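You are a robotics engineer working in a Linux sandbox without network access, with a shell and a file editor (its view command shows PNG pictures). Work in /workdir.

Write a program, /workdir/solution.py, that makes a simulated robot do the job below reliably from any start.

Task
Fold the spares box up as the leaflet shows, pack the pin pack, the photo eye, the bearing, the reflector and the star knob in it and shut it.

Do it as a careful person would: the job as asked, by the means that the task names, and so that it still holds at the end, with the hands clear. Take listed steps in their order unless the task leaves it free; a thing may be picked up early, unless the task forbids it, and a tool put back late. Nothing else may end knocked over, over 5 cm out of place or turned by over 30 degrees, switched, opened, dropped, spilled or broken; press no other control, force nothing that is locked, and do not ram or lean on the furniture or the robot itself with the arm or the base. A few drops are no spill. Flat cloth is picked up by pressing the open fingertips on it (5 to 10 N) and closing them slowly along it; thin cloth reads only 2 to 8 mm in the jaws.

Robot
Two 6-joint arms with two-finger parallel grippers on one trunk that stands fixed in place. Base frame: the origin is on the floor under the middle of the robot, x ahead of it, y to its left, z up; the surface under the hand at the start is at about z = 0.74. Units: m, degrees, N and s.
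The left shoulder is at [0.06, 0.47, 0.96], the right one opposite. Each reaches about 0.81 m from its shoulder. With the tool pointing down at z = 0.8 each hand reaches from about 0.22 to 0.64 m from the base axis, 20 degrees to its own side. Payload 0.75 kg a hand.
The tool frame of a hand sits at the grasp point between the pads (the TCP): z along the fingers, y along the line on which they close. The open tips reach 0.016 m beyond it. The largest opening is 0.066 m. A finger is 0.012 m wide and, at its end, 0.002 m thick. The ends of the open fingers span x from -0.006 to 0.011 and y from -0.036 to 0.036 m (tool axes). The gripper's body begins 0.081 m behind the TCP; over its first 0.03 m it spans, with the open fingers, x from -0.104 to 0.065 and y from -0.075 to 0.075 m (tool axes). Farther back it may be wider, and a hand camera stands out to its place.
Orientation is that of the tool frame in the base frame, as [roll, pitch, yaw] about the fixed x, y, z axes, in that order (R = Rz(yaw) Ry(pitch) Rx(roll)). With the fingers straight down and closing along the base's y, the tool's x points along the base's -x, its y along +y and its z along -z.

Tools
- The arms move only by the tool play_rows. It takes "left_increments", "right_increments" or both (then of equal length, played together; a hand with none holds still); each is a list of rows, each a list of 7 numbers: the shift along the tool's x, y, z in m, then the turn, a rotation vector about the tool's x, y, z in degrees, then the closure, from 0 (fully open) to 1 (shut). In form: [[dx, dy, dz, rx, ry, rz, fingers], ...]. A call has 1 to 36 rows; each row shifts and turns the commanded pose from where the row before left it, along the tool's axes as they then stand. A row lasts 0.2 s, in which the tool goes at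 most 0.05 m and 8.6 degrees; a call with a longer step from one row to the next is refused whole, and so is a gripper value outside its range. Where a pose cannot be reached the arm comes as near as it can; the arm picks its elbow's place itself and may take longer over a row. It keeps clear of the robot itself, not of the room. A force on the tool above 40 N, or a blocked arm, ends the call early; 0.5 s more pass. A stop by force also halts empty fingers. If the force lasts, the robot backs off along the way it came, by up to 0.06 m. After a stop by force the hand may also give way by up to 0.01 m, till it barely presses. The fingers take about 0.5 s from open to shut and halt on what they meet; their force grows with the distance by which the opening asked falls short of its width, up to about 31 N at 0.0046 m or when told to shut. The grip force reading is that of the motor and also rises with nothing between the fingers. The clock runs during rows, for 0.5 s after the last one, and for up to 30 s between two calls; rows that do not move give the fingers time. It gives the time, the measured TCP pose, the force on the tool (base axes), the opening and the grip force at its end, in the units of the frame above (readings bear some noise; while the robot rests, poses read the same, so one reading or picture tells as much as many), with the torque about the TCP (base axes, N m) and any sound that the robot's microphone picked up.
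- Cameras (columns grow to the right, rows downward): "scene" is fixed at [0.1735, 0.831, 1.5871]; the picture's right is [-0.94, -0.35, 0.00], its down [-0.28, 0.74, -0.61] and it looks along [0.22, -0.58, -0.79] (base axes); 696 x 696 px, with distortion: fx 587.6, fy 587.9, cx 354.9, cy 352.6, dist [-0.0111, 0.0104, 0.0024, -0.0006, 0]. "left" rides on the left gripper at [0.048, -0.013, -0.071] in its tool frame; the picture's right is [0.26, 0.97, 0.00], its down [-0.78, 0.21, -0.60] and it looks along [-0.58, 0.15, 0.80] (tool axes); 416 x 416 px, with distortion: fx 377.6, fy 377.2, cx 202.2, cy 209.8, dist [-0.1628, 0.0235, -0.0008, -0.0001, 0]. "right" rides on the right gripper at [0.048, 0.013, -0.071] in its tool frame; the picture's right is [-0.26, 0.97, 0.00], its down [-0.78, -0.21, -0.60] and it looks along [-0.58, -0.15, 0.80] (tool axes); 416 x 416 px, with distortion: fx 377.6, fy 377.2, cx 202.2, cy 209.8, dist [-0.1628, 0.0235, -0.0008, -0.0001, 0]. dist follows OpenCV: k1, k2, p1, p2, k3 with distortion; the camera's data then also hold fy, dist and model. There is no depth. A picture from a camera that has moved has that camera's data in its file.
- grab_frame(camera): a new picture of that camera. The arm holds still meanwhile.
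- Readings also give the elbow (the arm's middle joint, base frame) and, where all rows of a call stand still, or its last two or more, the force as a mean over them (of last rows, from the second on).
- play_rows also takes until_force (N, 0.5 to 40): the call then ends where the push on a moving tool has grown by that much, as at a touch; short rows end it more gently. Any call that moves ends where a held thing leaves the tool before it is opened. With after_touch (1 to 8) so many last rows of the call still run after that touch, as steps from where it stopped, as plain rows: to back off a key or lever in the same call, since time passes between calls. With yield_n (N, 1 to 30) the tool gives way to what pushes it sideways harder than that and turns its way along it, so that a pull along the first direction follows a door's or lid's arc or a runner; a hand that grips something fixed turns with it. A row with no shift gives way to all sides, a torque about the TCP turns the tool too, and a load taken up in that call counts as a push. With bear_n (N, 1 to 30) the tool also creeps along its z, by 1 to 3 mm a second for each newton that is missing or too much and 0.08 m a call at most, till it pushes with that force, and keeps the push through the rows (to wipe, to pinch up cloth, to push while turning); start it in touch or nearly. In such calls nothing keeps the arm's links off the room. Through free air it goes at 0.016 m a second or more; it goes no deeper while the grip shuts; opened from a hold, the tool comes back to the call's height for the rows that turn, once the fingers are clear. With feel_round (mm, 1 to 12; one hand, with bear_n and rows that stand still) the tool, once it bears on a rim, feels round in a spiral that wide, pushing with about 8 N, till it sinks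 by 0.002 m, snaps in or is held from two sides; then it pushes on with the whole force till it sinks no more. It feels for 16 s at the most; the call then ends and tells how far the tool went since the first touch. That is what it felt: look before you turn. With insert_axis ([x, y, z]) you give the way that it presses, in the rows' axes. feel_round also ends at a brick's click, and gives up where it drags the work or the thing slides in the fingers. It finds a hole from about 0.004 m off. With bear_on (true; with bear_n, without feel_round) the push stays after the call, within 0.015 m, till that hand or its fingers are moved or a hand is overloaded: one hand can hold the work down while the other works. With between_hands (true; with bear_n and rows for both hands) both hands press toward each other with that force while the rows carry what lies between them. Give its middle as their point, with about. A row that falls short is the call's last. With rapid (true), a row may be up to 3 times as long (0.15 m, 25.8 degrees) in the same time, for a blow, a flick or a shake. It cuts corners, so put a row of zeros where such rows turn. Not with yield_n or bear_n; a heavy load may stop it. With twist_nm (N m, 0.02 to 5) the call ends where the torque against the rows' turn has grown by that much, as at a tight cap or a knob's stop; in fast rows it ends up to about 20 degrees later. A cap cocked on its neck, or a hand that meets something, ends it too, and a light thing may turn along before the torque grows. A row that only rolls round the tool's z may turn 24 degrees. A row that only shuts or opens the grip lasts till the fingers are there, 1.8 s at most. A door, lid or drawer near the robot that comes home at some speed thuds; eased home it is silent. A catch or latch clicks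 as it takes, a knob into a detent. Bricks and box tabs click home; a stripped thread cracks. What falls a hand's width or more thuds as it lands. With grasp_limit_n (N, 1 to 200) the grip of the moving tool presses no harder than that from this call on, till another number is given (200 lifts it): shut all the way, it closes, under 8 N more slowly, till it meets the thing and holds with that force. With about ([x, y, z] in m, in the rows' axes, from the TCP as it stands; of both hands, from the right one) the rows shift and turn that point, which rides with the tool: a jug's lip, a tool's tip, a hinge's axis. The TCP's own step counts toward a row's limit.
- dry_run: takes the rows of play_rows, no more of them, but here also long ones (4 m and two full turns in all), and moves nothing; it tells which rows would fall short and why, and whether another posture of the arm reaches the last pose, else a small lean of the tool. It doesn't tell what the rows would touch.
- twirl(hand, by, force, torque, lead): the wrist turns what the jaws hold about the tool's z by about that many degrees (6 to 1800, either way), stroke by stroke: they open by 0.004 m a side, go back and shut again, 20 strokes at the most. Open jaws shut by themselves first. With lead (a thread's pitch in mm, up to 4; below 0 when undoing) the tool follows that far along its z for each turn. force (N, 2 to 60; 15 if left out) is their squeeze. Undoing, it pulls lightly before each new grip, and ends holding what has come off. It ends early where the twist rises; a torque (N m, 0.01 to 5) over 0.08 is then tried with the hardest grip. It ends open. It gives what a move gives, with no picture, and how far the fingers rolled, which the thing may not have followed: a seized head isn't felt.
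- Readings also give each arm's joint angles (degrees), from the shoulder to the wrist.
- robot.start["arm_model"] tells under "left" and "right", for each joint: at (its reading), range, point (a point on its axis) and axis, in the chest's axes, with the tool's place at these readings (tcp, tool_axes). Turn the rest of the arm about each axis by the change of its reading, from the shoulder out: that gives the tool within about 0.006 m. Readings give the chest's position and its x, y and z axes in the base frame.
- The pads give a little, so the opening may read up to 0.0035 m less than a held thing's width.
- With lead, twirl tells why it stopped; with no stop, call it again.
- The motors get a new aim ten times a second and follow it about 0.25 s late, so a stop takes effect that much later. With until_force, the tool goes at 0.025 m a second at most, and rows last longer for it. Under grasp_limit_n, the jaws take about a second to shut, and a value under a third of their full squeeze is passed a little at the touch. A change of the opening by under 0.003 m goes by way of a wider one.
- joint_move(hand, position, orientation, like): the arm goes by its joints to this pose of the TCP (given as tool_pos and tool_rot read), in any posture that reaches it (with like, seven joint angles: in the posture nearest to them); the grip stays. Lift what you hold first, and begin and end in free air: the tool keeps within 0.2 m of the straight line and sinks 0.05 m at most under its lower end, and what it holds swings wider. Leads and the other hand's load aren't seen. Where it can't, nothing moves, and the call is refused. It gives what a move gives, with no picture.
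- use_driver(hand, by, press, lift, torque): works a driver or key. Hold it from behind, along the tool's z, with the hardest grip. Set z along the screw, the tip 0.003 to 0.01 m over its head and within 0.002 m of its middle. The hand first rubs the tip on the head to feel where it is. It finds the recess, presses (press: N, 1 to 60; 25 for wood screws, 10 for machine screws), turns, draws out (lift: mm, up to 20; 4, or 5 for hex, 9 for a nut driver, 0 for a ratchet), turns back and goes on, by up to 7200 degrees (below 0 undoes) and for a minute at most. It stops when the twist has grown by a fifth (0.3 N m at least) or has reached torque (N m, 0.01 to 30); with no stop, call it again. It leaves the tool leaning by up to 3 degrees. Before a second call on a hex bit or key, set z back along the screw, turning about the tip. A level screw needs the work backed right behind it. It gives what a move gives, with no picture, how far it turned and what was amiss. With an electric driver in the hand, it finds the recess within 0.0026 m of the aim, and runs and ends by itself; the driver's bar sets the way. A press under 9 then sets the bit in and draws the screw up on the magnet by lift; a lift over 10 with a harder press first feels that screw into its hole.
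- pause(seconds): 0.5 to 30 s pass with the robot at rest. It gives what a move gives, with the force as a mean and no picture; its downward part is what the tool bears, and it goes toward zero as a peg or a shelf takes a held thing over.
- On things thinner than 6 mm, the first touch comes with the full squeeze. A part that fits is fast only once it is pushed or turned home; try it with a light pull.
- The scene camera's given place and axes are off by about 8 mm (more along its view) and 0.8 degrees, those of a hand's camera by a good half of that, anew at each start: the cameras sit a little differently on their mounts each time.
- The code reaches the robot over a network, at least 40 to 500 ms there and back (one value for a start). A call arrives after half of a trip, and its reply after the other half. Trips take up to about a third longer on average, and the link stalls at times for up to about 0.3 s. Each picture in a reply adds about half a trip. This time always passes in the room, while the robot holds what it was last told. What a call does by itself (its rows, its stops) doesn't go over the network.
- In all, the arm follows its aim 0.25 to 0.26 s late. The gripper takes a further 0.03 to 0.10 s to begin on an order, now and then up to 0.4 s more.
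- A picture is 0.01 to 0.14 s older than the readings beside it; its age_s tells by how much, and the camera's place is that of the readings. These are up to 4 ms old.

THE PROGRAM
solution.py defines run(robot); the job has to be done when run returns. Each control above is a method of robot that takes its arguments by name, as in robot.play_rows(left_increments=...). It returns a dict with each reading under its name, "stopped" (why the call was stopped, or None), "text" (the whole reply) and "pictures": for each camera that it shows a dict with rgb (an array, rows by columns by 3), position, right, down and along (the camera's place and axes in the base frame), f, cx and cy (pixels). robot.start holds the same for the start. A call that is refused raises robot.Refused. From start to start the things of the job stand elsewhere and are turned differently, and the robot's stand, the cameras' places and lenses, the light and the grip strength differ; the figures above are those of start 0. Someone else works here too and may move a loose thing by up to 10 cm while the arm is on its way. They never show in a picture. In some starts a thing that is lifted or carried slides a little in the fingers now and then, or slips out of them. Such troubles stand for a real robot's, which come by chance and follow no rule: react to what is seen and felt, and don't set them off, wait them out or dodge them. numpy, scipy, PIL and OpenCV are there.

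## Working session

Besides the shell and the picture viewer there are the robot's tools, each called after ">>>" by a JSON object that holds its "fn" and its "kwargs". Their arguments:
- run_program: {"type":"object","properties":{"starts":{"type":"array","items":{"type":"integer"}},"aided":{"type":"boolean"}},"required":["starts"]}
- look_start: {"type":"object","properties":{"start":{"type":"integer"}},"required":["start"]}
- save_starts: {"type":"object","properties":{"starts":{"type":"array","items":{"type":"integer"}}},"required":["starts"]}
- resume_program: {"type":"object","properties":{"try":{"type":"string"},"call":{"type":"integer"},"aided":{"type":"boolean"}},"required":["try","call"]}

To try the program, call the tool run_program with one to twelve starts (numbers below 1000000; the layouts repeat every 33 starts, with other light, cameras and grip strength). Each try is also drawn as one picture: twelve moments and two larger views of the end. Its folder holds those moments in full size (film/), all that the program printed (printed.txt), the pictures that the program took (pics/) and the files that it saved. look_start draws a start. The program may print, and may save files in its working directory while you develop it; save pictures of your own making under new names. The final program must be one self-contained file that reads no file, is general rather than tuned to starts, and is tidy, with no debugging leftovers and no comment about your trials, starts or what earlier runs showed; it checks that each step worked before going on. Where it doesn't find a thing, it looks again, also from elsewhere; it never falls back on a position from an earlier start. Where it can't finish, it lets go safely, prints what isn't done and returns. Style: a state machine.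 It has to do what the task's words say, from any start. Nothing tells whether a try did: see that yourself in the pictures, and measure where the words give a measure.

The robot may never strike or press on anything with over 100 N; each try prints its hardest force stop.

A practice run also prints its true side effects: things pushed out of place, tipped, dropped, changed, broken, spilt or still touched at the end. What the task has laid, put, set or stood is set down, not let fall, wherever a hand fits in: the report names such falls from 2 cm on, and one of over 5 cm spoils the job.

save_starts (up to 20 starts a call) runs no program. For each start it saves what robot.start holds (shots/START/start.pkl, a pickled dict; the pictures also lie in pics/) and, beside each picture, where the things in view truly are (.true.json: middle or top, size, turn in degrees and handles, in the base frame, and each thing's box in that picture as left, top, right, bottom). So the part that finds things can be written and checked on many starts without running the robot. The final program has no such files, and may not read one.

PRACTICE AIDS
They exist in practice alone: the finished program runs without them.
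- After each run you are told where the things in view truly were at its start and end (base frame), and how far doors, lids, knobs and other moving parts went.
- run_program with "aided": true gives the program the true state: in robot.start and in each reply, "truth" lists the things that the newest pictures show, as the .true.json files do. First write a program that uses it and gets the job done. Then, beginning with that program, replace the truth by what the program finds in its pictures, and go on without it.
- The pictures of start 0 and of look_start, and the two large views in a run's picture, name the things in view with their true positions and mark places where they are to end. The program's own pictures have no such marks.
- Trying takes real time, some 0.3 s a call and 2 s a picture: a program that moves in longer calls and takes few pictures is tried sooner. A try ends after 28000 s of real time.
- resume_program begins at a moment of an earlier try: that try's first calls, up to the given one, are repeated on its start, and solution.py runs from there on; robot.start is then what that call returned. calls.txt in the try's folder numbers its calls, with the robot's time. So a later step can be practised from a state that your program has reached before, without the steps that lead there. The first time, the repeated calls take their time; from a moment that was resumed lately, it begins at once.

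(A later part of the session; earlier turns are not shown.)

```bash
cd /workdir && cat lib/k_folder.py
```

```text
# ---------------------------------------------------------------- the folds

PIN_FORCE = 20.0
EAR_PEAK = 164
ROLLED_IN = {'front': 89, 'top': 80, 'inner': 99}


def profile(box, tip, lean, gap, finger=1, push=None, pitch=0):
    """A waypoint in the box's middle plane: the rear (1) or front (-1) fingertip at (y, z), the tips leaning to the rear."""
    middle = np.array(tip) - finger * gap / 2 * vec(cos(lean), sin(lean))
    return to(box.at(0, *middle), box.R @ tool(0, lean, 90) @ rot(pitch * Y), gap, None if push is None else box.R @ vec(0, *push))


def on_outside(name, distance, off=0, **fold):
    """(y, z) in the box's axes of a point on the outer face of the lid or its flap, at a distance from their crease."""
    return Box(np.zeros(3), np.eye(3), fold).on(name, 0, PANELS[name][1][1] + distance, -CARD / 2 - off)[1:]


class Folder(Handler):
    """The strokes that fold the box."""

    def __init__(self, robot):
        super().__init__(robot)
        self.lifted = set()

    # ---- flaps that lie on the table

    def plan_crease(self, hand, name, box):
        """The best way to work a crease on a box standing so, with its margin."""
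        cloud, plans = self.obstacles(box=False), []
        for along, pitch in product((0, -30, 30) if 'side' in name else (0,), (0,) if name == 'inner' else (0, 10, -10, 20, -20)):
            crease = Crease(box, hand, name, along, pitch, name in self.lifted)
            inside = crease.stance(42)
            poses = [crease.inner(-inside, z, -2, WIDEST) for z in (3, 75)] + [crease.inner(-35, 3, roll, 50) for roll in (14, 28, 42)]
            support = self.table.margin(crease.point(WIDEST - inside, 0)) - 3
            plans.append((min(support, self.ease(hand, poses, cloud)) - abs(pitch) / 20 - abs(along) / 60, crease))
        return max(plans, key=lambda plan: plan[0])

    def work(self, crease, peak=135):
        """Works a crease once more, and looks how far it then stays folded."""
        hand, arm = crease.hand, self.arm[crease.hand]
        p, R = crease.inner(-crease.stance(42), 75, 0, WIDEST)[:2]
        if np.linalg.norm(arm.p - p) > 40 or np.linalg.norm(rotvec(arm.R.T @ R)) > 20:
            self.rest(OTHER[hand])
            self.travel(hand, p, R, WIDEST)
            self.look(hand, shift=4)
            crease.follow(self.box)
        flatten = peak >= 135 and crease.fold > (58 if 'side' in crease.name else 48)
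        inside, roll = crease.stance(crease.length + 4 if flatten else 42), 0 if flatten else -1 if crease.fold else -1.7
        self.move(**{hand: [crease.inner(-inside, crease.length * sin(min(crease.fold, 90)) + 12, roll, WIDEST)]}, free=True)
        self.look(hand)
        crease.follow(self.box)
        self.move(**{hand: [crease.inner(-inside, 6, roll, WIDEST)]})
        self.move(**{hand: [crease.inner(-inside, CARD, roll, WIDEST), to(push=-PIN_FORCE * Z)]}, stride=4)
        pinned, fold = self.inner_finger(crease), crease.fold
        try:
            if flatten:
                self.flatten(crease, inside)
            else:
                self.doubt(crease.name, *((10, 0) if not fold else (42, 28, 56, fold, 70) if fold < 31 else
                                          (0.53 * peak, 0.42 * peak, 0.64 * peak, fold)))
                self.stroke(crease, inside, self.ground_outer_finger(crease, inside, roll), peak)
        except Stopped:
            pass
        self.belief.expect_box(self.box.p + 0.7 * (self.inner_finger(crease) - pinned) * heading(crease.heading))
        self.unpin(crease)
        self.look(hand, 'scene', shift=9)
        if fold and self.box.fold[crease.name] < 20:
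            self.lifted.discard(crease.name)

    def inner_finger(self, crease):
        arm = self.arm[crease.hand]
        p, R = arm.pose
        return (p - crease.origin) @ heading(crease.heading) - arm.opening / 2 * abs(R[:, 1] @ heading(crease.heading))

    def ground_outer_finger(self, crease, inside, roll):
        """Rolls the pinned hand till its torque tells that the outer fingertip just clears the table."""
        def tipping():
            return self.arm[crease.hand].torque @ heading(crease.heading + 90)
        while not crease.fold and tipping() > 0.1 and roll > -6:
            roll -= 0.7
            self.move(**{crease.hand: [crease.inner(-inside, CARD, roll, WIDEST)]})
        while tipping() < 0.4 and roll < 2:
            roll += 0.4
            self.move(**{crease.hand: [crease.inner(-inside, CARD, roll, WIDEST)]})
        return roll

    def stroke(self, crease, inside, roll, peak):
        """The outer finger takes the flap by its edge and lifts it as the hand rolls about the inner finger."""
        hand, fold = crease.hand, crease.fold
        fresh = not fold
        end = roll + (42 if crease.name == 'inner' else 27) * crease.length / 63 if fresh else 42
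        rolls, width, grip = np.linspace(roll, end, 9)[1:], crease.contact(inside, fold, roll)[0], 16.5 if fresh else 11
        if fold < 31:
            gap = crease.contact(inside, crease.rolling(inside, fold, roll, rolls)[-1], end)[0] - 10
            self.move(**{hand: [crease.inner(-inside, CARD, roll, width, gap), to(), to()]}, grip=grip)
            inside += np.clip(self.arm[hand].opening + 1.5 - width, -3, 3)
            path = [crease.inner(-inside, CARD, r, crease.contact(inside, f, r)[0] - 1.5, gap, crease.force(min(3, (r + 3) / 4), PIN_FORCE))
                    for f, r in zip(crease.rolling(inside, fold, roll, rolls), rolls)]
        else:
            widths = [crease.contact(inside, np.interp(r, [roll, end], [fold + 10, peak]), r)[0] for r in rolls]
            path = [crease.inner(-inside, CARD, roll, width - 2, width - 6), to(), to()]
            path += [crease.inner(-inside, CARD, r, w, w - 2, crease.force(3, PIN_FORCE)) for w, r in zip(widths, rolls)]
        self.move(**{hand: path}, turn=1.5 if fresh else 2.7, grip=grip)
        if fresh:
            self.wait(3)
            if self.arm[hand].squeeze > 2:
                self.lifted.add(crease.name)

    def flatten(self, crease, inside):
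        """Bends a flap that already stands right over towards its parent, and keeps it so for a moment.

        A side cannot go as far as a wing, as its ears then meet the walls and splay.
        """
        def way(fold, roll, push):
            return crease.inner(-inside, CARD, roll, min(WIDEST, crease.contact(inside, fold, roll)[0]), None, push)
        start, side = min(crease.fold, 95), 'side' in crease.name
        self.doubt(crease.name, *((87, 97, 76) if side else (98, 85, 110)), crease.fold)
        for ear in ('front ear', 'back ear') * side:
            self.doubt(ear + crease.name[-1], -14, -32, 0)
        path = [way(f, np.interp(f, [start, 115, 150, 172], [0, 40, 40, 15]), crease.force(np.interp(f, [start, 100, 135, 160], [0, 4, 4, 0]), PIN_FORCE))
                for f in np.linspace(start, 161 if side else 172, 15)]
        self.move(**{crease.hand: path}, turn=3, grip=25)
        self.wait(8 if side else 4)
        self.move(**{crease.hand: [way(f, r, -PIN_FORCE * Z) for f, r in ((140, 28), (110, 20), (85, 5))]})

    def unpin(self, crease):
        """Rolls the hand upright about the inner finger as the jaws open, and lifts it."""
        arm = self.arm[crease.hand]
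        u, width = self.inner_finger(crease), arm.opening
        roll = np.degrees(np.arcsin(arm.R[:, 2] @ heading(crease.heading)))
        push = -min(0.45 * PIN_FORCE, np.linalg.norm(arm.push)) * Z
        self.move(**{crease.hand: [crease.inner(u, CARD, roll, width, arm.gap, push)]})
        arm.gap = width
        path = [crease.inner(u, CARD, roll * (1 - t), width + (WIDEST - width) * t)
                for t in np.linspace(0, 1, max(3, int((WIDEST - width) / 6)))[1:]]
        self.move(**{crease.hand: path + [to(), to(push=0), crease.inner(u, 75, 0, WIDEST)]}, turn=5, free=True)

    # ---- ears and walls

    def ear_grip(self, name, pitches, fold, side=None, above=0):
        """The pose that pinches a front ear. While it turns, its side is tilted out, which lifts its tip over the grooves."""
        sign, wall = 1 if name.endswith('+') else -1, 'side' + name[-1]
        p = self.box.but({wall: side or 83, name: fold}).on(name, sign * (106.5 + above), -112)
        axes = self.box.but({wall: side or 89, name: fold}).frames()[name][0] @ np.c_[-sign * Y, Z, -sign * X]
        return p, axes @ rot(np.interp(fold, [70, 165], pitches) * Y)

    def plan_ear(self, name):
        """The hand's pitch at the start and the end of a front ear's turn, with the margin that this leaves."""
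        cloud = self.obstacles('right', box=False)

        def margin(pitches):
            poses = [self.ear_grip(name, pitches, fold) for fold in np.linspace(-10, EAR_PEAK, 12)]
            return self.ease('right', poses + [self.ear_grip(name, pitches, fold, 89, 45) for fold in (-10, 100)], cloud, 10)
        return max(((margin(pitches) - np.abs(pitches).sum() / 20, pitches) for pitches in ((0, 0), (0, 10), (10, 10), (-10, -10), (-10, 10))))

    def turn_ear(self, name, pitches, seconds):
        """Pinches a front ear, turns it right over about its crease, keeps it so for some seconds and leads it back."""
        def lying(above):
            return self.ear_grip(name, pitches, max(self.box.fold[name], -10), self.box.fold['side' + name[-1]], above)
        self.travel('right', *lying(45), WIDEST)
        self.look('right', shift=2)
        self.move(right=[to(*lying(32), 44), to(*lying(0))], stride=10, free=True)
        self.move(right=[to(gap=0), to(), to()], grip=200)
        start = max(self.box.fold[name], -10)
        self.doubt(name, 82, 65, 97, 45, start)
        if not 0.7 < self.arm['right'].opening < 6:
            raise Trouble('the ear is not in the fingers')
        self.move(right=[to(*self.ear_grip(name, pitches, fold)) for fold in np.linspace(start, EAR_PEAK, 23)], turn=8)
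        self.wait(seconds)
        self.move(right=[to(*self.ear_grip(name, pitches, fold)) for fold in np.linspace(EAR_PEAK, 100, 9)]
                  + [to(gap=30), to(), to(), to(*self.ear_grip(name, pitches, 100, 89, 45))], turn=8, stride=12, free=True)
        self.look_at_front()

    def look_at_front(self):
        self.travel('right', *self.aimed('right', self.box.at(0, -85, 30), 225, self.box.yaw + 55, 55), WIDEST)
        self.look('right', 'scene')

    def ear_sweep(self, name, fold, outer=95, off=0):
        """The waypoint with one finger on a back ear's outer face, or so far off it, and the other outside its side."""
        x, y = 89.5 - 37 * sin(fold) + (10 + off) * cos(fold), 76 + 37 * cos(fold) + (10 + off) * sin(fold)
        outer = max(outer, x)
        return to(self.box.at((1 if name.endswith('+') else -1) * (x + outer) / 2, y, 24), self.box.R @ tool(-90, 25, -90), outer - x)

    def sweep(self, name):
        """Sweeps a back ear round with one finger while the other backs up the side, and then squeezes it against the side."""
        sign = 1 if name.endswith('+') else -1
        p, R = self.ear_sweep(name, min(self.box.fold[name], 85))[:2]
        self.travel('left', p + 55 * Z, R, WIDEST)
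        self.look('left', shift=2)
        start = min(self.box.fold[name], 85)
        p, R, gap, _ = self.ear_sweep(name, start, off=7 if start > 20 else 13)
        self.move(left=[to(p + 45 * Z, R, gap), to(), to(), to(p)], stride=10, free=True, grip=200)
        if self.arm['left'].pose[0][2] > p[2] + 6:
            self.doubt(name, start, start - 20, start + 20)
            raise Trouble('the fingers came down on the ear')
        self.doubt(name, 98, 82, 112, 60, start)
        path = [self.ear_sweep(name, fold, np.interp(fold, [110, 150], [95, 91])) for fold in np.linspace(start, 150, 16)]
        self.move(left=path + [to(self.box.at(sign * 85.5, 41, 24), gap=0), to(), to()], stride=8)
        self.wait(4)
        self.move(left=[to(gap=22), to(), to()])
        overlook = self.aimed('left', self.box.at(sign * 50, 85, 25), 190, self.box.yaw - 90, 55)
        self.move(left=[to(self.arm['left'].p + 48 * Z), to(*overlook, WIDEST)], stride=15, free=True)
        self.look('left', 'scene')

    def roll(self):
        """The right hand scoops the front wall up and rolls the inner wall over and in; it ends astride both."""
        arm = self.arm['right']
        from_flat = ((104, 1, 36), (90, 1, 36), (85, 7, 36), (80, 14, 38), (77, 25, 40), (77, 37, 40), (77, 50, 37), (77, 63, 32), (77, 76, 26), (77, 88, 20))
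        from_half_way = ((104, 5, 42), (42, 16, 42), (38, 40, 42), (38, 65, 40), (38, 86, 35), (58, 86, 22))
        arc = from_flat if self.box.fold['front'] < 22 else from_half_way

        def scoop():
            return [profile(self.box, (-79 - r * cos(a), CARD / 2 + r * sin(a)), lean, 0) for r, a, lean in arc]

        def astride(y, z, lean, outer, push=(0, 0)):
            return profile(self.box, (y, z), lean, (y - outer) / cos(lean), push=push)
        self.travel('right', scoop()[0][0] + 60 * Z, scoop()[0][1], WIDEST)
        self.look('right', shift=2)
        self.move(right=[to(gap=0), to(), to(scoop()[0][0] + 10 * Z), scoop()[0]], stride=10, free=True, grip=200)
        self.doubt(tuple(ROLLED_IN), tuple(ROLLED_IN.values()), (50, 50, 47), (51, 31, 69), (50, 20, 40), (42, 5, 20), (22, 4, 15), (3, 2, 12))
        self.move(right=scoop()[1:], stride=8, turn=4, grip=200)
        if self.arm['left'].pose[0][2] > CARD + 6:
            raise Trouble('the box tips up instead of the front wall')
        for stage in ([(-90, 60, 20, -90), (-78, 58, 20, -78, (5, 0)), (-67, 55, 20, -94, (6, -7)), (-64, 48, 15, -94, (2, -12))],
                      [(-61, 42, 10, -88, (0, -11))], [(-54, 34, 5, -88, (0, -7)), (-47, 25, 0, -87, (0, -5))],
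                      [(-47, 14, 0, -85, (0, -2)), (-50, 7, 0, -83)]):
            self.move(right=[astride(*way) for way in stage], stride=4, turn=4)
            if stage[-1][1] == 42 and arm.pose[0][2] + arm.opening / 2 * sin(10) > 46:
                raise Trouble('the inner wall does not go down')
        self.move(right=[astride(-57, 6, 0, -82), astride(-62, 7, 0, -81)], stride=4)

    def straddle_front(self):
        """Sets the right hand's fingers astride the front wall that stands rolled in."""
        self.travel('right', self.box.at(0, -72, 85), self.box.R @ tool(0), WIDEST)
        self.look('right', shift=2)
        self.doubt(tuple(ROLLED_IN), tuple(ROLLED_IN.values()), (50, 50, 47))
        self.move(right=[to(self.box.at(0, -72, 60), gap=40), to(self.box.at(0, -72, 7))], stride=8)

    def press_home(self):
        """Pinches the front and inner walls together at their foot, lifts them till the tabs pass the base, and presses these in."""
        self.move(right=[to(gap=0), to(), to()], grip=200)
        for force in (6, 12, 18):
            self.move(right=[to(self.box.at(0, -74, 8), push=force * Z), to(), to()])
            if self.arm['right'].opening < 10:
                break
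        for force in (12, 22, 28, 33):
            if self.clicks < 2:
                self.move(right=[to(push=-force * Z), to(), to()])
        if self.clicks >= 2:
            self.unsure = {}
            for name, angle in ROLLED_IN.items():
                self.belief.expect_fold(name, angle, 1)
        self.move(right=[to(push=0), to(gap=40), to(), to(), to(self.box.at(0, -74, 85), gap=WIDEST)], stride=15, free=True)
        self.look_at_front()

    def lift_lid(self):
        """The left hand pinches the flap and lifts the lid by it, so that a finger can get under the lid afterwards."""
        def way(angle, out=22):
            box, flap = self.box, max(self.box.fold['flap'], 42)
            return to(box.but({'back': 0.65 * angle, 'lid': 0.35 * angle, 'flap': flap}).on('flap', 0, 272.5 + out),
                      box.R @ tool(0, 90 - angle - flap, -90))
        self.travel('left', *way(0, 72)[:2], 44)
        self.look('left')
        self.move(left=[to(*way(0, 60)[:2], 34), way(0)], stride=10, free=True)
        self.move(left=[to(gap=0), to(), to()], grip=200)
        if not 0.7 < self.arm['left'].opening < 6:
            raise Trouble('the flap is not in the fingers')
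        path = [way(a) for a in (*np.linspace(0, 55, 10), 44, 33, 22)] + [to(gap=34), to(), to(), way(22, 75), to(gap=WIDEST)]
        self.doubt(('back', 'lid'), (13, 0), (25, 0), (0, 0), (37, 2), (10, 12), (0, 15))
        self.move(left=path, stride=15, free=True)
        self.look('left', 'scene')

    def push_up(self):
        """The left hand slides under the lid and pushes the back wall upright for a moment."""
        box, start = self.box, max(20, self.box.fold['back'] + self.box.fold['lid'] - 10)
        path = [profile(box, on_outside('lid', np.interp(t, [30, 90], [120, 50]), np.interp(t, [20, 65], [22, 0]),
                                        back=0.85 * t, lid=0.15 * t), -50, 0) for t in np.linspace(start, 107, 12)]
        self.travel('left', box.at(0, 315, 50), path[0][1], 0)
        self.move(left=[to(box.at(0, 305, 10)), to(box.at(0, 255, 12))], stride=12, free=True)
        self.doubt(('back', 'lid'), (44, 3), (56, 3), (30, 3), (15, 2), (40, 18), (25, 25))
        self.move(left=path, stride=15)
        self.wait(5)
        self.move(left=path[:1:-1] + [to(path[2][0] + box.R @ vec(0, 110, 10))], free=True)
        self.rest('left')
        self.look('scene', 'right')

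    def lean_lid(self):
        """With the right hand as a stop before the box, the left one leans the lid over and stays astride its crease."""
        box = self.box

        def way(t):
            back = min(0.85 * t, 90)
            tip = on_outside('lid', np.interp(t, [40, 95], [120, 57]), np.interp(t, [20, 65], [22, 0]), back=back, lid=t - back)
            return profile(self.box, tip, -np.interp(t, [105, 140], [50, 42]), np.interp(t, [80, 110], [0, 64]), -1,
                           np.interp(t, [60, 105], [0, 6]) * vec(-sin(t), cos(t)))
        self.rest('left')
        self.travel('right', box.at(0, -105, 90), box.R @ tool(0, 40, 90), WIDEST)
        self.look('right', 'scene', shift=4)
        self.move(right=[to(gap=0), to()] + [profile(self.box, (y, 36), 40, 0) for y in (-95, -82)], stride=10, free=True, grip=200)
        self.travel('left', way(35)[0] + box.R @ vec(0, 85, 0), way(35)[1], 0)
        self.doubt(('back', 'lid'), (90, 52), (90, 38), (90, 66), (103, 25), (75, 45), (55, 25), (45, 5))
        self.move(left=[way(t) for t in np.linspace(35, 142, 16)], stride=15)
        self.insist('left', 1.5, 12, 2)

    def tuck(self):
        """The right hand takes lid and flap between its fingers, bends the flap under and leads it in behind the front wall."""
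        def astride(front, rear, push=None):
            span = np.subtract(rear, front)
            return profile(self.box, front, bearing(span), np.linalg.norm(span), -1, push, -15)

        def way(lid, flap, push=None, off=0):
            front = on_outside('flap', 27, off, back=90, lid=lid, flap=flap)
            return astride(front, on_outside('lid', np.clip(50 - front[0], 112, 136), off, back=90, lid=lid), push)

        def low(y, z, lid, push=None):
            return astride((y, z), on_outside('lid', 112, back=90, lid=lid), push)
        over = way(56, self.box.fold['flap'])
        self.move(right=[to(self.box.at(0, -125, 45)), to(self.box.at(0, -125, 175), over[1], 50), to(over[0] + 55 * Z)], free=True)
        self.look('right', 'scene', enough=0.35)
        flap = self.box.fold['flap']
        self.doubt(('back', 'lid', 'flap'), (88, 93, 86), (88, 75, 70), (85, 60, 60), (70, 50, 55), (50, 45, 55), (45, 30, 50), (85, 60, 0))
        self.move(right=[way(56, flap, off=10)] + [way(lid, flap, (0, -2)) for lid in (56, 62, 68)], stride=8)
        self.insist('right', 1.5, 6, 1)
        self.move(left=[to(push=-1.5 * self.box.R[:, 1]), to()])
        self.move(right=[way(68, flap + t * (112 - flap), (4 * t, -3)) for t in np.linspace(0, 1, 8)], stride=5)
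        self.insist('right', 2, 9, 1)
        self.move(right=[way(73, 108), low(-64.5, 55, 77.5), low(-67, 55, 80)], stride=4)
        self.move(right=[low(-78, 56, 84, (0, -4)), to(), to()], stride=4)
        self.move(right=[low(-90, 52, 91, (0, -8)), to(), to()], stride=4)
        self.wait(10)
        self.move(right=[to(push=0), to(self.arm['right'].p + 70 * Z)], stride=10, free=True)
        self.move(left=[to(push=0), to(self.arm['left'].p + self.box.R @ vec(0, 50, 50))], stride=10, free=True)
```

```bash
cd /workdir && cat lib/l_job.py
```

```text
# ---------------------------------------------------------------- the job, as a state machine

MOST_TROUBLES = 24
READY_TO_PACK = {**dict.fromkeys(CREASES, 90), 'back': 43, 'lid': 2, 'flap': 45}


class Job(Folder):
    """Each state looks at what is still to do, does one step of it, checks that step and names the next state."""

    # What each state is for, and how often it may come up.
    STATES = {
        'survey': ('finding the box and the parts', 4),
        'calibrate': ('matching the hands to the cameras', 6),
        'make_room': ('moving the parts out of the way', 20),
        'fold_sides': ('folding up the sides', 45),
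        'clear_stand': ('making room for the folded box', 12),
        'fold_front_ears': ('folding in the front ears', 20),
        'lift_front': ('lifting the front wall', 18),
        'roll_front': ('rolling the front wall in', 9),
        'fold_back_ears': ('folding in the back ears', 12),
        'crease_lid': ('creasing the wings and the flap', 50),
        'raise_back': ('raising the back wall', 10),
        'pack': ('packing the parts', 28),
        'shut': ('shutting the lid', 6),
    }

    def __init__(self, robot):
        super().__init__(robot)
        self.state, self.visits, self.troubles, self.shaken = 'survey', Counter(), 0, False
        self.calibrated, self.origin = set(), None

    def run(self):
        while self.state:
            self.visits[self.state] += not self.shaken
            if self.visits[self.state] > self.STATES[self.state][1] or self.troubles > MOST_TROUBLES:
                return self.give_up()
            self.step()
        print('The box is folded, packed and shut.')

    def step(self):
        try:
            if self.shaken:
                self.recover()
            else:
                self.state, self.stuck = getattr(self, self.state)(), 0
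        except (Trouble, self.robot.Refused) as trouble:
            print(f'Trouble while {self.STATES[self.state][0]}: {trouble}')
            self.troubles, self.stuck, self.shaken = self.troubles + 1, self.stuck + 1, True

    def clear_hands(self):
        """Puts back what is held, lets go of the box and goes to rest."""
        for hand in ('right', 'left'):
            arm = self.arm[hand]
            if arm.load and arm.opening > arm.load.width - 10:
                place, p, R = self.origin
                self.travel(hand, p + 25 * Z, R)
                self.set_down(hand, place, p, R)
            self.lose_load(hand)
            self.withdraw(hand)
        self.rest('right', 'left')

    def recover(self):
        self.clear_hands()
        if self.box_found:
            self.take_stock()
        self.shaken = False

    def give_up(self):
        states = list(self.STATES)
        print('Not done: ' + ', '.join(self.STATES[state][0] for state in states[states.index(self.state):]) + '.')
        for _ in range(3):
            try:
                return self.clear_hands()
            except (Trouble, self.robot.Refused) as trouble:
                print(f'Trouble while letting go: {trouble}')

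    def take_stock(self):
        """With the arms at rest: finds the box and the parts anew, and the table's edges while the blank is untouched."""
        view, before = self.picture('scene'), self.box
        self.find_box(view)
        if not self.visits['make_room']:
            self.table = Table(view)
        for part in self.parts:
            if part.packed:
                part.p, part.yaw = self.box.at(*before.local(part.p)), part.yaw + self.box.yaw - before.yaw
        self.find_parts(view)

    # ---- where the box is worked on

    def stand(self, fold=None):
        """The box squared up before the robot, where both arms reach it and its wings lie on the table."""
        x = max(self.table.near + 134, 388)
        return Box(vec(x, 2 - 0.85 * (x - 388), 0), np.eye(3), {**self.box.fold, **(fold or {})})

    def sweep_of(self, *boxes):
        """The outline of the table that the box covers on its way through these places."""
        return hull_of(np.concatenate([np.r_[box_cloud(box), [box.at(0, -195 if box.fold['front'] < 60 else -100)]] for box in boxes]))

    def shift_one(self, parts, *boxes):
        """Moves one of the parts out of the box's way to its stand through these places, if need be from hand to hand.

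        Tells whether there was a way.
        """
        way, later = self.sweep_of(self.box, *boxes, self.stand({'side-': 85, 'side+': 85})), self.stand(READY_TO_PACK)
        return any(self.shift(part, way, later, 'right', 'right') or self.shift(part, way, later, 'left', 'left')
                   or all(grip.hand == 'left' for grip in self.grips(part))
                   and self.shift(part, self.sweep_of(self.box), self.box, 'left', 'right') for part in parts)

    def must_shift(self, parts, *boxes):
        """If the parts stay out of reach time and again, the box gives way to them first."""
        if self.stuck > 2 and max(self.box.fold['side-'], self.box.fold['side+']) > 60 and not self.grips(parts[0]):
            self.back_off(parts[0])
        if not self.shift_one(parts, *boxes):
            raise Trouble(f'there is no way to move the {parts[0].name}')

    def clear_way(self, *boxes):
        """Moves one part that lies in the box's way through these places, if any does; tells whether one did."""
        self.hunt_parts()
        way = self.sweep_of(self.box, *boxes)
        in_the_way = [part for part in self.parts if not part.packed and outside(way, part.points()).min() < 14]
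        if in_the_way:
            self.must_shift(in_the_way, *boxes)
        return bool(in_the_way)

    def bring(self, goal):
        for hand in HANDS:
            self.let_go(hand)
        if self.clear_way(goal):
            return
        if max(self.box.fold['side-'], self.box.fold['side+']) > 60:
            self.carry(goal)
        else:
            self.drag(goal.p)

    def in_place(self, nearer=34):
        """Tells whether the box is at its stand, or at most so much nearer; if not, takes a step to bring it there."""
        x, y, _ = self.box.p - self.stand().p
        if -nearer < x < 20 and abs(y) < 25 and abs(self.box.yaw) < 6:
            return True
        self.bring(self.stand())
        return False

    # ---- the states

    def survey(self):
        self.rest(*HANDS)
        self.take_stock()
        return 'calibrate'

    def calibrate(self):
        """Each hand camera sees the blank from three postures, which tells how far that arm's readings are off."""
        hand = next(hand for hand in HANDS if hand not in self.calibrated)
        self.rest(OTHER[hand])
        target = min((self.box.at(0, y) for y in (-70, 200)), key=lambda p: p[1] if hand == 'right' else 0)
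        options, used = self.viewpoints(hand, target, (230, 300, 380, 460, 540)), []
        for _ in range(min(5, len(options))):
            choice = max(options, key=lambda o: -o[0] / 4 + (min(np.linalg.norm(o[2] - wrist) for wrist in used) if used
                                                            else -abs(o[2][0]) - abs(o[2][2])))
            options = [option for option in options if option is not choice]
            self.travel(hand, *choice[1], WIDEST)
            if self.sight_box(hand):
                used.append(choice[2])
            if len(used) == 3:
                break
        else:
            raise Trouble(f'the {hand} camera does not see the box well')
        self.calibrated.add(hand)
        if len(self.calibrated) < len(HANDS):
            return 'calibrate'
        self.rest(hand)
        self.take_stock()
        return 'make_room'

    def make_room(self):
        """Working the sides draws the blank to and fro, so it needs some room."""
        shifted = [Box(self.box.at(x, 0), self.box.R) for x in (-30, 20)]
        return 'make_room' if self.clear_way(*shifted) else 'fold_sides'

    def fold_sides(self):
        """The nearer side comes first, as working the farther one draws the blank towards the table's edge."""
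        least = 85 if self.visits['fold_sides'] < 24 else 80
        sides = sorted((name for name in ('side-', 'side+') if self.box.fold[name] < least), key=lambda name: self.box.on(name, *PANELS[name][1])[0])
        if not sides:
            return 'clear_stand'
        for name in sorted(sides, key=lambda name: name not in self.lifted and self.box.fold[name] < 30):
            margin, crease = self.plan_crease('left', name, self.box)
            if margin > (0 if crease.fold else 2):
                self.work(crease)
                return 'fold_sides'
        turning = max(self.box.fold['side-'], self.box.fold['side+']) > 60
        places = [Box(vec(max(self.table.near + 150, 388), y, 0), np.eye(3) if turning else self.box.R, self.box.fold)
                  for y in sorted(range(20, 381, 60), key=lambda y: abs(y - self.box.p[1]))]
        self.bring(max(places, key=lambda box: min(8, max(self.plan_crease('left', name, box)[0] for name in sides))))
        return 'fold_sides'

    def clear_stand(self):
        """Parts that the folded box would hem in are moved while the hands can still get at them."""
        self.hunt_parts()
        later = self.stand(READY_TO_PACK)
        hemmed = [part for part in self.parts if all(grip.merit < 3 for grip in self.grips(part, later))]
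        if self.visits['clear_stand'] < 9 and self.stuck < 2 and self.shift_one(hemmed):
            return 'clear_stand'
        return 'fold_front_ears'

    def fold_front_ears(self):
        """They are left short of square, so that they spring against the front wall and stay clear of the inner wall."""
        ears = [name for name in ('front ear-', 'front ear+') if self.box.fold[name] < 72]
        if not ears:
            self.let_go('left')
            return 'lift_front'
        if self.in_place():
            self.hold('left', 70, 35, 20)
            margin, pitches = self.plan_ear(ears[0])
            if margin > 0:
                self.turn_ear(ears[0], pitches, 1.5 if self.box.fold[ears[0]] < 55 else 5)
            else:
                self.bring(self.stand())
        return 'fold_front_ears'

    def lift_front(self):
        """The inner wall is lifted a little, so that a finger can get under it."""
        if 'inner' in self.lifted or sum(self.box.fold[name] for name in ROLLED_IN) > 9:
            return 'roll_front'
        if self.in_place():
            self.work(self.plan_crease('right', 'inner', self.box)[1])
        return 'lift_front'

    def roll_front(self):
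        """The wall is locked once both tabs have clicked, or once it has stood several pressings."""
        standing = self.box.fold['front'] > 75
        if standing and (self.clicks >= 2 or self.visits['roll_front'] > 5):
            self.let_go('left')
            return 'fold_back_ears'
        if self.in_place():
            self.hold('left', 5, 43, 21)
            if standing:
                self.straddle_front()
            else:
                self.roll()
            self.press_home()
        return 'roll_front'

    def fold_back_ears(self):
        ears = [name for name in ('back ear-', 'back ear+') if self.box.fold[name] < 88]
        if not ears:
            self.let_go('right')
            return 'crease_lid'
        if self.in_place(9):
            self.hold('right', -8, 30, 18)
            self.sweep(ears[0])
        return 'fold_back_ears'

    def crease_lid(self):
        """The wings are bent well past square to clear the sides; the flap stays springy, as its spring holds the lid shut."""
        names = [name for name, least in (('wing-', 90), ('wing+', 90), ('flap', 38)) if self.box.fold[name] < least]
        if not names:
            return 'raise_back'
        margin, crease = self.plan_crease('left', names[0], self.box)
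        if margin > 0:
            self.work(crease, 105 if names[0] == 'flap' else 135)
        else:
            self.bring(self.stand())
        return 'crease_lid'

    def raise_back(self):
        fold = self.box.fold
        if fold['back'] > 32:
            self.let_go('right')
            return 'pack'
        if self.in_place():
            self.hold('right', -8, 30, 18)
            if fold['back'] + 0.77 * fold['lid'] < 8:
                self.lift_lid()
            else:
                self.push_up()
        return 'raise_back'

    def astray(self, part):
        """Tells whether a part is still to be packed, or lies so far off its berth that it is in the way."""
        if not part.packed:
            return True
        x, y, _ = self.box.local(part.points()).T
        return bool(np.abs(x).max() > 73 or y.min() < -64 or y.max() > 68 or abs(self.box.local(part.p)[0] - part.berth[0]) > 8)

    def pack(self):
        self.hunt_parts()
        parts = list(filter(self.astray, self.parts))
        if not parts:
            return 'shut'
        if self.in_place():
            for part in parts:
                if plan := self.packing_plan(part):
                    self.stow(part, *plan)
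                    break
            else:
                self.must_shift(parts)
        return 'pack'

    def shut(self):
        if self.box.fold['lid'] < 86 and self.in_place():
            self.lean_lid()
            self.tuck()
            self.rest('left')
        self.wait(8)
        self.look('right', 'scene', shift=6, enough=0.4)
        if self.box.fold['lid'] + self.box.fold['back'] < 175:
            return 'shut'
        self.rest(*HANDS)
        return None


def run(robot):
    Job(robot).run()
```

```bash
cd /workdir && cat lib/d_est.py lib/e_arm.py
```

```text
# ---------------------------------------------------------------- what is known of the arms, the cameras and the box

OFFSET = {'left': slice(0, 6), 'right': slice(18, 24)}
PLAY = {'left': slice(6, 12), 'right': slice(24, 30)}
MOUNT = {'left': slice(12, 18), 'right': slice(30, 36), 'scene': slice(36, 42)}
STAND, FOLDS = slice(42, 48), slice(48, 62)
OFFSET_SPREAD, PLAY_SPREAD = vec(0.8, 0.4, 0.5, 2.5, 1.5, 2), vec(0.08, 0.08, 0.1, 0.25, 0.25, 0.2)


def read_pose(readings, hand):
    R = Rotation.from_euler('xyz', readings[hand + '_tool_rot'], degrees=True).as_matrix()
    return from_metres(readings[hand + '_tool_pos']) + TIP_BEYOND_TCP * R[:, 2], R


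class Belief:
    """A Kalman filter over the joints' offsets and play, the cameras' mounts, the box's place and its creases."""

    def __init__(self, start):
        arm = np.r_[OFFSET_SPREAD, PLAY_SPREAD, 4, 4, 4, 0.4, 0.4, 0.4]
        self.x = np.zeros(FOLDS.stop)
        self.P = np.diag(np.r_[arm, arm, 7, 7, 9, 0.7, 0.7, 0.7, 10, 10, 0.1, 0.05, 0.05, 3, np.full(len(CREASES), 0.2)] ** 2)
        self.matched = self.missed = np.zeros(len(NAMES))
        self.seat = {}
        for hand in HANDS:
            p, R = read_pose(start, hand)
            view = View(hand, start['pictures'][hand])
            self.seat[hand] = (view.p - p) @ R, R.T @ view.R

    def copy(self):
        twin = copy.copy(self)
        twin.x, twin.P = self.x.copy(), self.P.copy()
        return twin

    @property
    def box(self):
        stand = self.x[STAND]
        return Box(stand[:3], rot(stand[3:] * (1, 1, 0)) @ rot(stand[5] * Z), dict(zip(CREASES, self.x[FOLDS])))

    def offsets(self, hand):
        return self.x[OFFSET[hand]] + self.x[PLAY[hand]]

    def reset(self, where, mean, spread):
        self.x[where] = mean
        self.P[where, :] = self.P[:, where] = 0
        index = np.arange(len(self.x))[where]
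        self.P[index, index] = np.square(spread)

    def expect_box(self, p=None, yaw=None, shift=5.0, turn=2.0, tilt=0.3):
        """The box may have moved: take it to stand about here, on the table."""
        p = self.box.p if p is None else p
        yaw = self.x[STAND][5] if yaw is None else yaw
        self.reset(STAND, [p[0], p[1], 0, 0, 0, yaw], [shift, shift, 0.1 + tilt, tilt, tilt, turn])

    def expect_fold(self, name, angle=None, spread=5.0):
        index = FOLDS.start + CREASES.index(name)
        self.reset(index, self.x[index] if angle is None else angle, spread)

    def loosen_folds(self, spread):
        """Creases that have been bent creep a little."""
        index = FOLDS.start + np.flatnonzero(np.abs(self.x[FOLDS]) > 3)
        self.P[index, index] += spread ** 2

    def agreement(self, crease=None):
        """The share of the expected borders that the last fit found, of the whole box or beyond a crease."""
        panels = slice(None) if crease is None else CARRIES[:, CREASES.index(crease)]
        return self.matched[panels].sum() / (self.matched[panels].sum() + self.missed[panels].sum() + 5)

    @property
    def merit(self):
        return self.matched.sum() - self.missed.sum()

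    def adopt(self, view):
        """Notes the joint readings behind a new picture."""
        view.given = view.p, view.R
        if view.camera in HANDS:
            at, axes = self.seat[view.camera]
            R = view.R @ axes.T
            view.joints = inverse(view.camera, view.p - R @ at, R)
            self.reset(PLAY[view.camera], 0, PLAY_SPREAD)
        self.place(view)
        return view

    def place(self, view):
        """Puts a view's camera where it is believed to have been."""
        mount = self.x[MOUNT[view.camera]]
        if view.camera == 'scene':
            view.p, view.R = view.given[0] + mount[:3], rot(mount[3:]) @ view.given[1]
        else:
            at, axes = self.seat[view.camera]
            view.chain = chain(view.camera, view.joints + self.offsets(view.camera))
            p, R = view.chain[2:]
            view.p, view.R = p + R @ (at + mount[:3]), R @ rot(mount[3:]) @ axes

    def camera_columns(self, view, points, slopes, on_hand=False):
        """How the state moves fixed points (or points that ride on the hand) across a picture."""
        J = np.zeros((len(points), len(self.x)))
        mount = -rigid_columns(slopes, points, view.p)
        if view.camera in HANDS:
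            pivots, axes, _, R = view.chain
            mount = np.c_[mount[:, :3] @ R, mount[:, 3:] @ R]
            if not on_hand:
                turns = np.radians(np.cross(points[:, None] - pivots, slopes[:, None]))
                J[:, OFFSET[view.camera]] = J[:, PLAY[view.camera]] = -(turns * axes).sum(2)
        J[:, MOUNT[view.camera]] = mount
        return J

    def rim_columns(self, view, points, across, panel):
        box = self.box
        slopes = pixel_slopes(view, points, across)
        J = self.camera_columns(view, points, slopes)
        J[:, STAND] = rigid_columns(slopes, points, box.p)
        frames = box.frames()
        for k, name in enumerate(CREASES):
            (R, t), (_, at, out, _) = frames[name], PANELS[name]
            turn = np.radians(np.cross(points - t - R @ vec(*at, 0), slopes)) @ R @ vec(out[1], -out[0], 0)
            J[:, FOLDS.start + k] = turn * CARRIES[panel, k]
        return J

    def observe(self, J, miss, spread):
        gain = self.P @ J.T @ np.linalg.inv(J @ self.P @ J.T + np.eye(len(J)) * spread ** 2)
        self.x += gain @ miss
        self.P -= gain @ J @ self.P

    def fit_fingertips(self, view, opening):
        """Finds the camera's shift on its mount from the corners of the open fingertips, where they stand out."""
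        p, R = view.chain[2:]
        m = -MIRROR[view.camera]
        corners = np.array([p + R @ vec(7.5, side * m * (opening / 2 + 1), 0) for side in (-1, 1)])
        window = np.stack(np.meshgrid(*[np.arange(-55, 55, 0.5)] * 2), -1)
        misses = []
        for uv, way in zip(view.project(corners), (unit((0.8 * m, -0.6)), unit((-0.15 * m, -1)))):
            light = sample(view.soft.sum(2), window + uv)
            _, labels, stats, _ = cv2.connectedComponentsWithStats((light < np.percentile(light, [3, 60]).mean()).astype(np.uint8))
            if len(stats) < 2:
                return
            finger = window[labels == 1 + stats[1:, cv2.CC_STAT_AREA].argmax()]
            misses.append(finger[finger @ way > (finger @ way).max() - 0.4].mean(0))
        points, across = np.repeat(corners, 2, 0), np.tile(np.eye(2), (2, 1))
        J = self.camera_columns(view, points, pixel_slopes(view, points, across), on_hand=True)
        miss = np.ravel(misses)
        if miss @ np.linalg.solve(J @ self.P @ J.T + np.eye(4) * 6, miss) < 22:
            self.observe(J, miss, 2.0)
            self.place(view)

    def take_in(self, view, seen):
        """Takes in a rough sighting: the box as it seems to stand in this view."""
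        spots = [(x, y) for x in (-70, 70) for y in (-70, 70)]
        aim = self.box.local(view.at_height(view.centre, 0))
        points, apparent = (np.repeat([box.at(aim[0] + x, aim[1] + y) for x, y in spots], 2, 0) for box in (self.box, seen))
        across = np.tile(np.eye(2), (len(spots), 1))
        miss = ((view.project(apparent) - view.project(points)) * across).sum(1)
        self.observe(self.rim_columns(view, points, across, np.zeros(len(points), int)), miss, 14.0)
        self.place(view)

    def fit(self, views, widest=40):
        """Fits the box's borders to the views, and counts by panel the border points that match and that do not."""
        prior, weight = self.x.copy(), np.linalg.inv(self.P)
        self.matched = self.missed = np.zeros(len(NAMES))
        for limit in [r for r in (40, 30, 20, 14, 9, 6, 4) if r <= widest] + [3, 3]:
            borders = [border for view in views if (border := self.borders(view, limit))]
            if not borders:
                self.x = prior
                return self
            J, miss, reach, found, hidden, panel = map(np.concatenate, zip(*borders))
            scale, step = np.maximum(reach / 5, 0.7), np.zeros(len(prior))
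            for soften in (3, 2, 1, 1):
                w = found / (1 + ((miss - J @ step) / (soften * scale)) ** 2) / (3 * scale) ** 2
                H = J.T @ (J * w[:, None]) + weight
                step = np.linalg.solve(H, J.T @ (w * miss) - weight @ (self.x - prior))
            self.x += step
        self.P = np.linalg.inv(H)
        good = found & (np.abs(miss - J @ step) < 1.5)
        self.matched, self.missed = (np.bincount(panel[which], minlength=len(NAMES)) for which in (good, ~good & ~hidden))
        return self

    def scan(self, views, name):
        """The angle of a crease at which most borders fall near real ones, with all else as it is."""
        def merit(angle):
            total = 0
            for view in views:
                rim = visible_rim(box.but({name: angle}), view)
                if len(rim.uv):
                    reach = np.maximum(2.5 * view.focal[0] / np.linalg.norm(rim.points - view.p, axis=1), 2)
                    _, found, hidden = find_borders(view, rim, reach)
                    total += found.sum() - (~found & ~hidden).sum() / 2
            return total
        box = self.box
        for view in views:
            self.place(view)
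        return max(range(-60 if 'ear' in name else 0, 130, 5), key=merit)

    def borders(self, view, limit):
        self.place(view)
        rim = visible_rim(self.box, view)
        if len(rim.uv) == 0:
            return None
        J = self.rim_columns(view, rim.points, rim.across, rim.panel)
        reach = np.clip(2.5 * np.sqrt(((J @ self.P) * J).sum(1)), 3, limit)
        offset, found, hidden = find_borders(view, rim, reach)
        return J, offset * found, reach, found, hidden, rim.panel


# ---------------------------------------------------------------- moving the arms

WIDEST, LEAST_CHANGE = 66.0, 3.3
JOINT_GIVE = vec(0.73, 0.22, 0.25, 1.05, 0.7, 4.0)  # degrees for each newton metre


class Trouble(Exception):
    """A step cannot be done as planned."""


class Stopped(Trouble):
    """The robot ended a move early."""


def trailing(q, way):
    """How far each joint's aim must lead for the joint to rest at q after moving the given way (-1 to 1)."""
    upper, fore = sin(q[1] + BEND), sin(q[1] + q[2])
    high = vec(0.3, -0.3 - 0.3 * upper, 0.05, 0.25, 0.2, 0.3)
    low = vec(-0.28, -0.39 - 1.25 * upper - 0.79 * fore, -0.85, -0.05, -0.05, -0.25)
    return (high + low) / 2 + way * (high - low) / 2


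def to(p=None, R=None, gap=None, push=None):
    """A waypoint: place and axes of the fingertips, gap between them, force to exert. None keeps what was before."""
    return p, R, gap, None if push is None else np.zeros(3) + push


def raised(hand, p, R, height):
    """The pose lifted to at least a height, and drawn in as far as the arm's length then asks."""
    p = vec(p[0], p[1], max(p[2], height))
    for _ in range(10):
        if room(hand, p, R) < 0.5:
            p = p + 5 * unit((SHOULDER[hand] - p) * (1, 1, 0))
    return p, R


class Arm:
    """Turns true fingertip poses into rows, allowing for the joints' offsets, friction and give."""

    def __init__(self, rig, hand):
        self.rig, self.hand = rig, hand
        self.way, self.push, self.load = np.zeros(6), np.zeros(3), None
        self.gap = self.order = min(self.opening, WIDEST)
        self.settle()

    @property
    def joints(self):
        return inverse(self.hand, *read_pose(self.rig.readings, self.hand))

    @property
    def pose(self):
        return forward(self.hand, self.joints + self.rig.belief.offsets(self.hand))

    @property
    def opening(self):
        return self.rig.readings[self.hand + '_opening'] * 1000

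    @property
    def squeeze(self):
        return self.rig.readings[self.hand + '_finger_force']

    @property
    def torque(self):
        return np.array(self.rig.readings[self.hand + '_wrist_torque'])

    def solids(self):
        """The corners of blocks that hold the whole arm as it stands."""
        joints, _, p, R = chain(self.hand, self.joints + self.rig.belief.offsets(self.hand))
        cube = (2 * CORNERS - 1) * 0.8 * LINK_RADIUS
        links = [np.r_[start + cube, end + cube] for start, end in zip(joints[1:3], joints[2:4])]
        return links + list(block_corners(hand_blocks(self.opening), p, R))

    def fingers(self):
        """The corners of solids that hold the two fingers."""
        p, R = self.pose
        half = self.opening / 2
        corners = np.array([(x, y, z) for z, low, high in ((1, half, half + 5), (-30, half, half + 22), (-62, 0.5 * half, half + 30))
                            for y in (low, high) for x in (-9, 10)])
        return [p + corners * (1, side, 1) @ R.T for side in (-1, 1)]

    def cloud(self):
        """Points all over the hand and the forearm."""
        joints, _, p, R = chain(self.hand, self.joints + self.rig.belief.offsets(self.hand))
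        hand = [np.stack(np.meshgrid(*[np.linspace(a, b, int((b - a) / 25) + 2) for a, b in block.T]), -1).reshape(-1, 3)
                for block in hand_blocks(self.opening)]
        forearm = np.linspace(joints[2], joints[3], 10)[:, None] + LINK_RADIUS * np.r_[np.eye(3), -np.eye(3)]
        return np.r_[p + np.concatenate(hand) @ R.T, forearm.reshape(-1, 3)]

    def settle(self):
        """In free air: takes the arm's aim to be the one that leaves it where it now rests."""
        self.goal = self.joints
        self.aim = forward(self.hand, self.goal + trailing(self.goal, self.way))
        self.p, self.R = self.pose

    def halt(self):
        """After a stop the robot holds the arm where it stands, and pushes no more."""
        self.way, self.push = np.zeros(6), np.zeros(3)
        self.settle()
        if self.squeeze < 3:
            self.gap = self.order = min(self.opening, WIDEST)

    def solve(self, p, R):
        if room(self.hand, p, R) < 0:
            raise Trouble(f'the {self.hand} hand cannot reach {p.round()}')
        return inverse(self.hand, p, R) - self.rig.belief.offsets(self.hand)

    def steps(self, waypoints, stride, turn):
        p, R, gap, push = self.p, self.R, self.gap, self.push
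        steps = []
        for waypoint in waypoints:
            p1, R1, gap1, push1 = (old if new is None else new for old, new in zip((p, R, gap, push), waypoint))
            swing = rotvec(R.T @ R1)
            need = max(np.linalg.norm(p1 - p) / stride, np.linalg.norm(swing) / turn, np.linalg.norm(push1 - push) / 4)
            count = max(1, int(np.ceil(need - 1e-6)))
            steps += [(p + (p1 - p) * t, R @ rot(swing * t), gap + (gap1 - gap) * t, push + (push1 - push) * t)
                      for t in np.arange(1, count + 1) / count]
            p, R, gap, push = p1, R1, gap1, push1
        return steps

    def orders(self, gaps):
        """The gripper's orders for a run of gaps: it answers a small change by opening first, so changes are pooled."""
        orders = [gaps[-1]]
        for gap in gaps[-2::-1]:
            orders.append(gap if abs(gap - orders[-1]) > LEAST_CHANGE else orders[-1])
        return [self.order if abs(order - self.order) <= LEAST_CHANGE else order for order in orders[::-1]]

    def row(self, step, order):
        q = self.solve(*step[:2])
        load = np.degrees(jacobian(self.hand, q)[0]).T @ step[3] / 1000
        loaded = min(1, np.linalg.norm(step[3]) / 8)
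        self.way = np.clip(self.way + (q - self.goal) / 0.08, -1, 1)
        way = (1 - loaded) * self.way + loaded * 0.6 * np.clip(load / 2, -1, 1)
        p, R = forward(self.hand, q + JOINT_GIVE * load + trailing(q, way))
        p0, R0 = self.aim
        shift = (p - TIP_BEYOND_TCP * R[:, 2] - p0 + TIP_BEYOND_TCP * R0[:, 2]) @ R0
        turn = rotvec(R0.T @ R)
        shift, turn = shift * min(1, 49.5 / (np.linalg.norm(shift) + 1e-9)), turn * min(1, 8.5 / (np.linalg.norm(turn) + 1e-9))
        R = R0 @ rot(turn)
        self.goal, self.aim = q, (p0 + R0 @ shift + TIP_BEYOND_TCP * (R - R0)[:, 2], R)
        self.p, self.R, self.gap, self.push = step
        self.order = order
        return [float(v) for v in (*shift / 1000, *turn, np.clip(1 - order / WIDEST, 0, 1))]


class Rig:
    """The robot: both arms, the cameras and the belief that ties them to the box."""

    def __init__(self, robot):
        self.robot, self.readings, self.clicks = robot, robot.start, 0
        self.belief = Belief(robot.start)
        self.arm = {hand: Arm(self, hand) for hand in HANDS}

    def move(self, stride=25.0, turn=6.0, free=False, grip=None, holding=False, **moves):
        """Leads the named hands through their waypoints together, with the grip's force limited to grip from then on.

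        Card that slips from the fingers stops the robot; the move then goes on, unless a hand is meant to hold something.
        """
        options = {} if grip is None else {'grasp_limit_n': grip}
        paths = {hand: self.arm[hand].steps(waypoints, stride, turn) for hand, waypoints in moves.items()}
        length, done, slips = max(map(len, paths.values())), 0, 0
        for hand, path in paths.items():
            path += [path[-1]] * (length - len(path))
            for step in path:
                self.arm[hand].solve(*step[:2])
            paths[hand] = list(zip(path, self.arm[hand].orders([step[2] for step in path])))
            holding |= self.arm[hand].load is not None
        while done < length:
            rows = {hand + '_increments': [self.arm[hand].row(*step) for step in path[done:done + 36]] for hand, path in paths.items()}
            self.readings = self.robot.play_rows(**rows, **options)
            self.clicks += self.readings['text'].count('click')
            reason = self.readings['stopped'] or ('a pose was out of reach' if 'out of reach' in self.readings['text'] else '')
            if not reason:
                done += 36
                continue
            for hand in HANDS:
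                if hand in paths or hand + ' hand' in reason:
                    self.arm[hand].halt()
            slipped = re.search(r'row (\d+).*left the tool', reason)
            if holding or not slipped or slips > 2:
                raise Stopped(reason)
            done, slips = done + int(slipped[1]) - 1, slips + 1
        if free:
            for hand in paths:
                self.arm[hand].settle()

    def wait(self, seconds):
        self.readings = self.robot.pause(seconds=seconds)

    def insist(self, hand, tolerance=1.0, most=25.0, tries=3):
        """Pushes harder or softer till a loaded hand stands where it was sent; gives the way still missing."""
        arm = self.arm[hand]
        for _ in range(tries):
            miss = arm.p - arm.pose[0]
            if np.linalg.norm(miss) < tolerance:
                break
            J = jacobian(hand, arm.goal)[0]
            push = arm.push + np.linalg.solve(J * JOINT_GIVE @ np.degrees(J).T / 1000, miss)
            self.move(**{hand: [to(push=push * min(1, most / np.linalg.norm(push))), to()]})
        return arm.p - arm.pose[0]

    def aimed(self, hand, target, distance, azimuth, elevation, spin=0):
        """The fingertips' pose at which the hand camera looks at a target, along a heading and downwards."""
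        along = cos(elevation) * heading(azimuth) - sin(elevation) * Z
        right = heading(azimuth + 90)
        at, axes = self.belief.seat[hand]
        R = rot(spin * along) @ np.c_[right, np.cross(along, right), along] @ axes.T
        return target - distance * along - R @ at, R

    def picture(self, camera):
        view = self.belief.adopt(View(camera, self.robot.grab_frame(camera=camera)['pictures'][camera]))
        if camera in HANDS and self.arm[camera].opening > WIDEST - 3:
            self.belief.fit_fingertips(view, self.arm[camera].opening)
        return self.mask(view)

    def mask(self, view):
        """Marks what the arms hide in a scene picture, or the fingers in a hand's picture."""
        scene = view.camera == 'scene'
        for solid in self.arm['left'].solids() + self.arm['right'].solids() if scene else self.arm[view.camera].fingers():
            cv2.fillConvexPoly(view.arms, cv2.convexHull(view.project(solid).round().astype(np.int32)), 1)
        if scene:
            view.hidden = np.maximum(view.hidden, view.arms)
        return view
```

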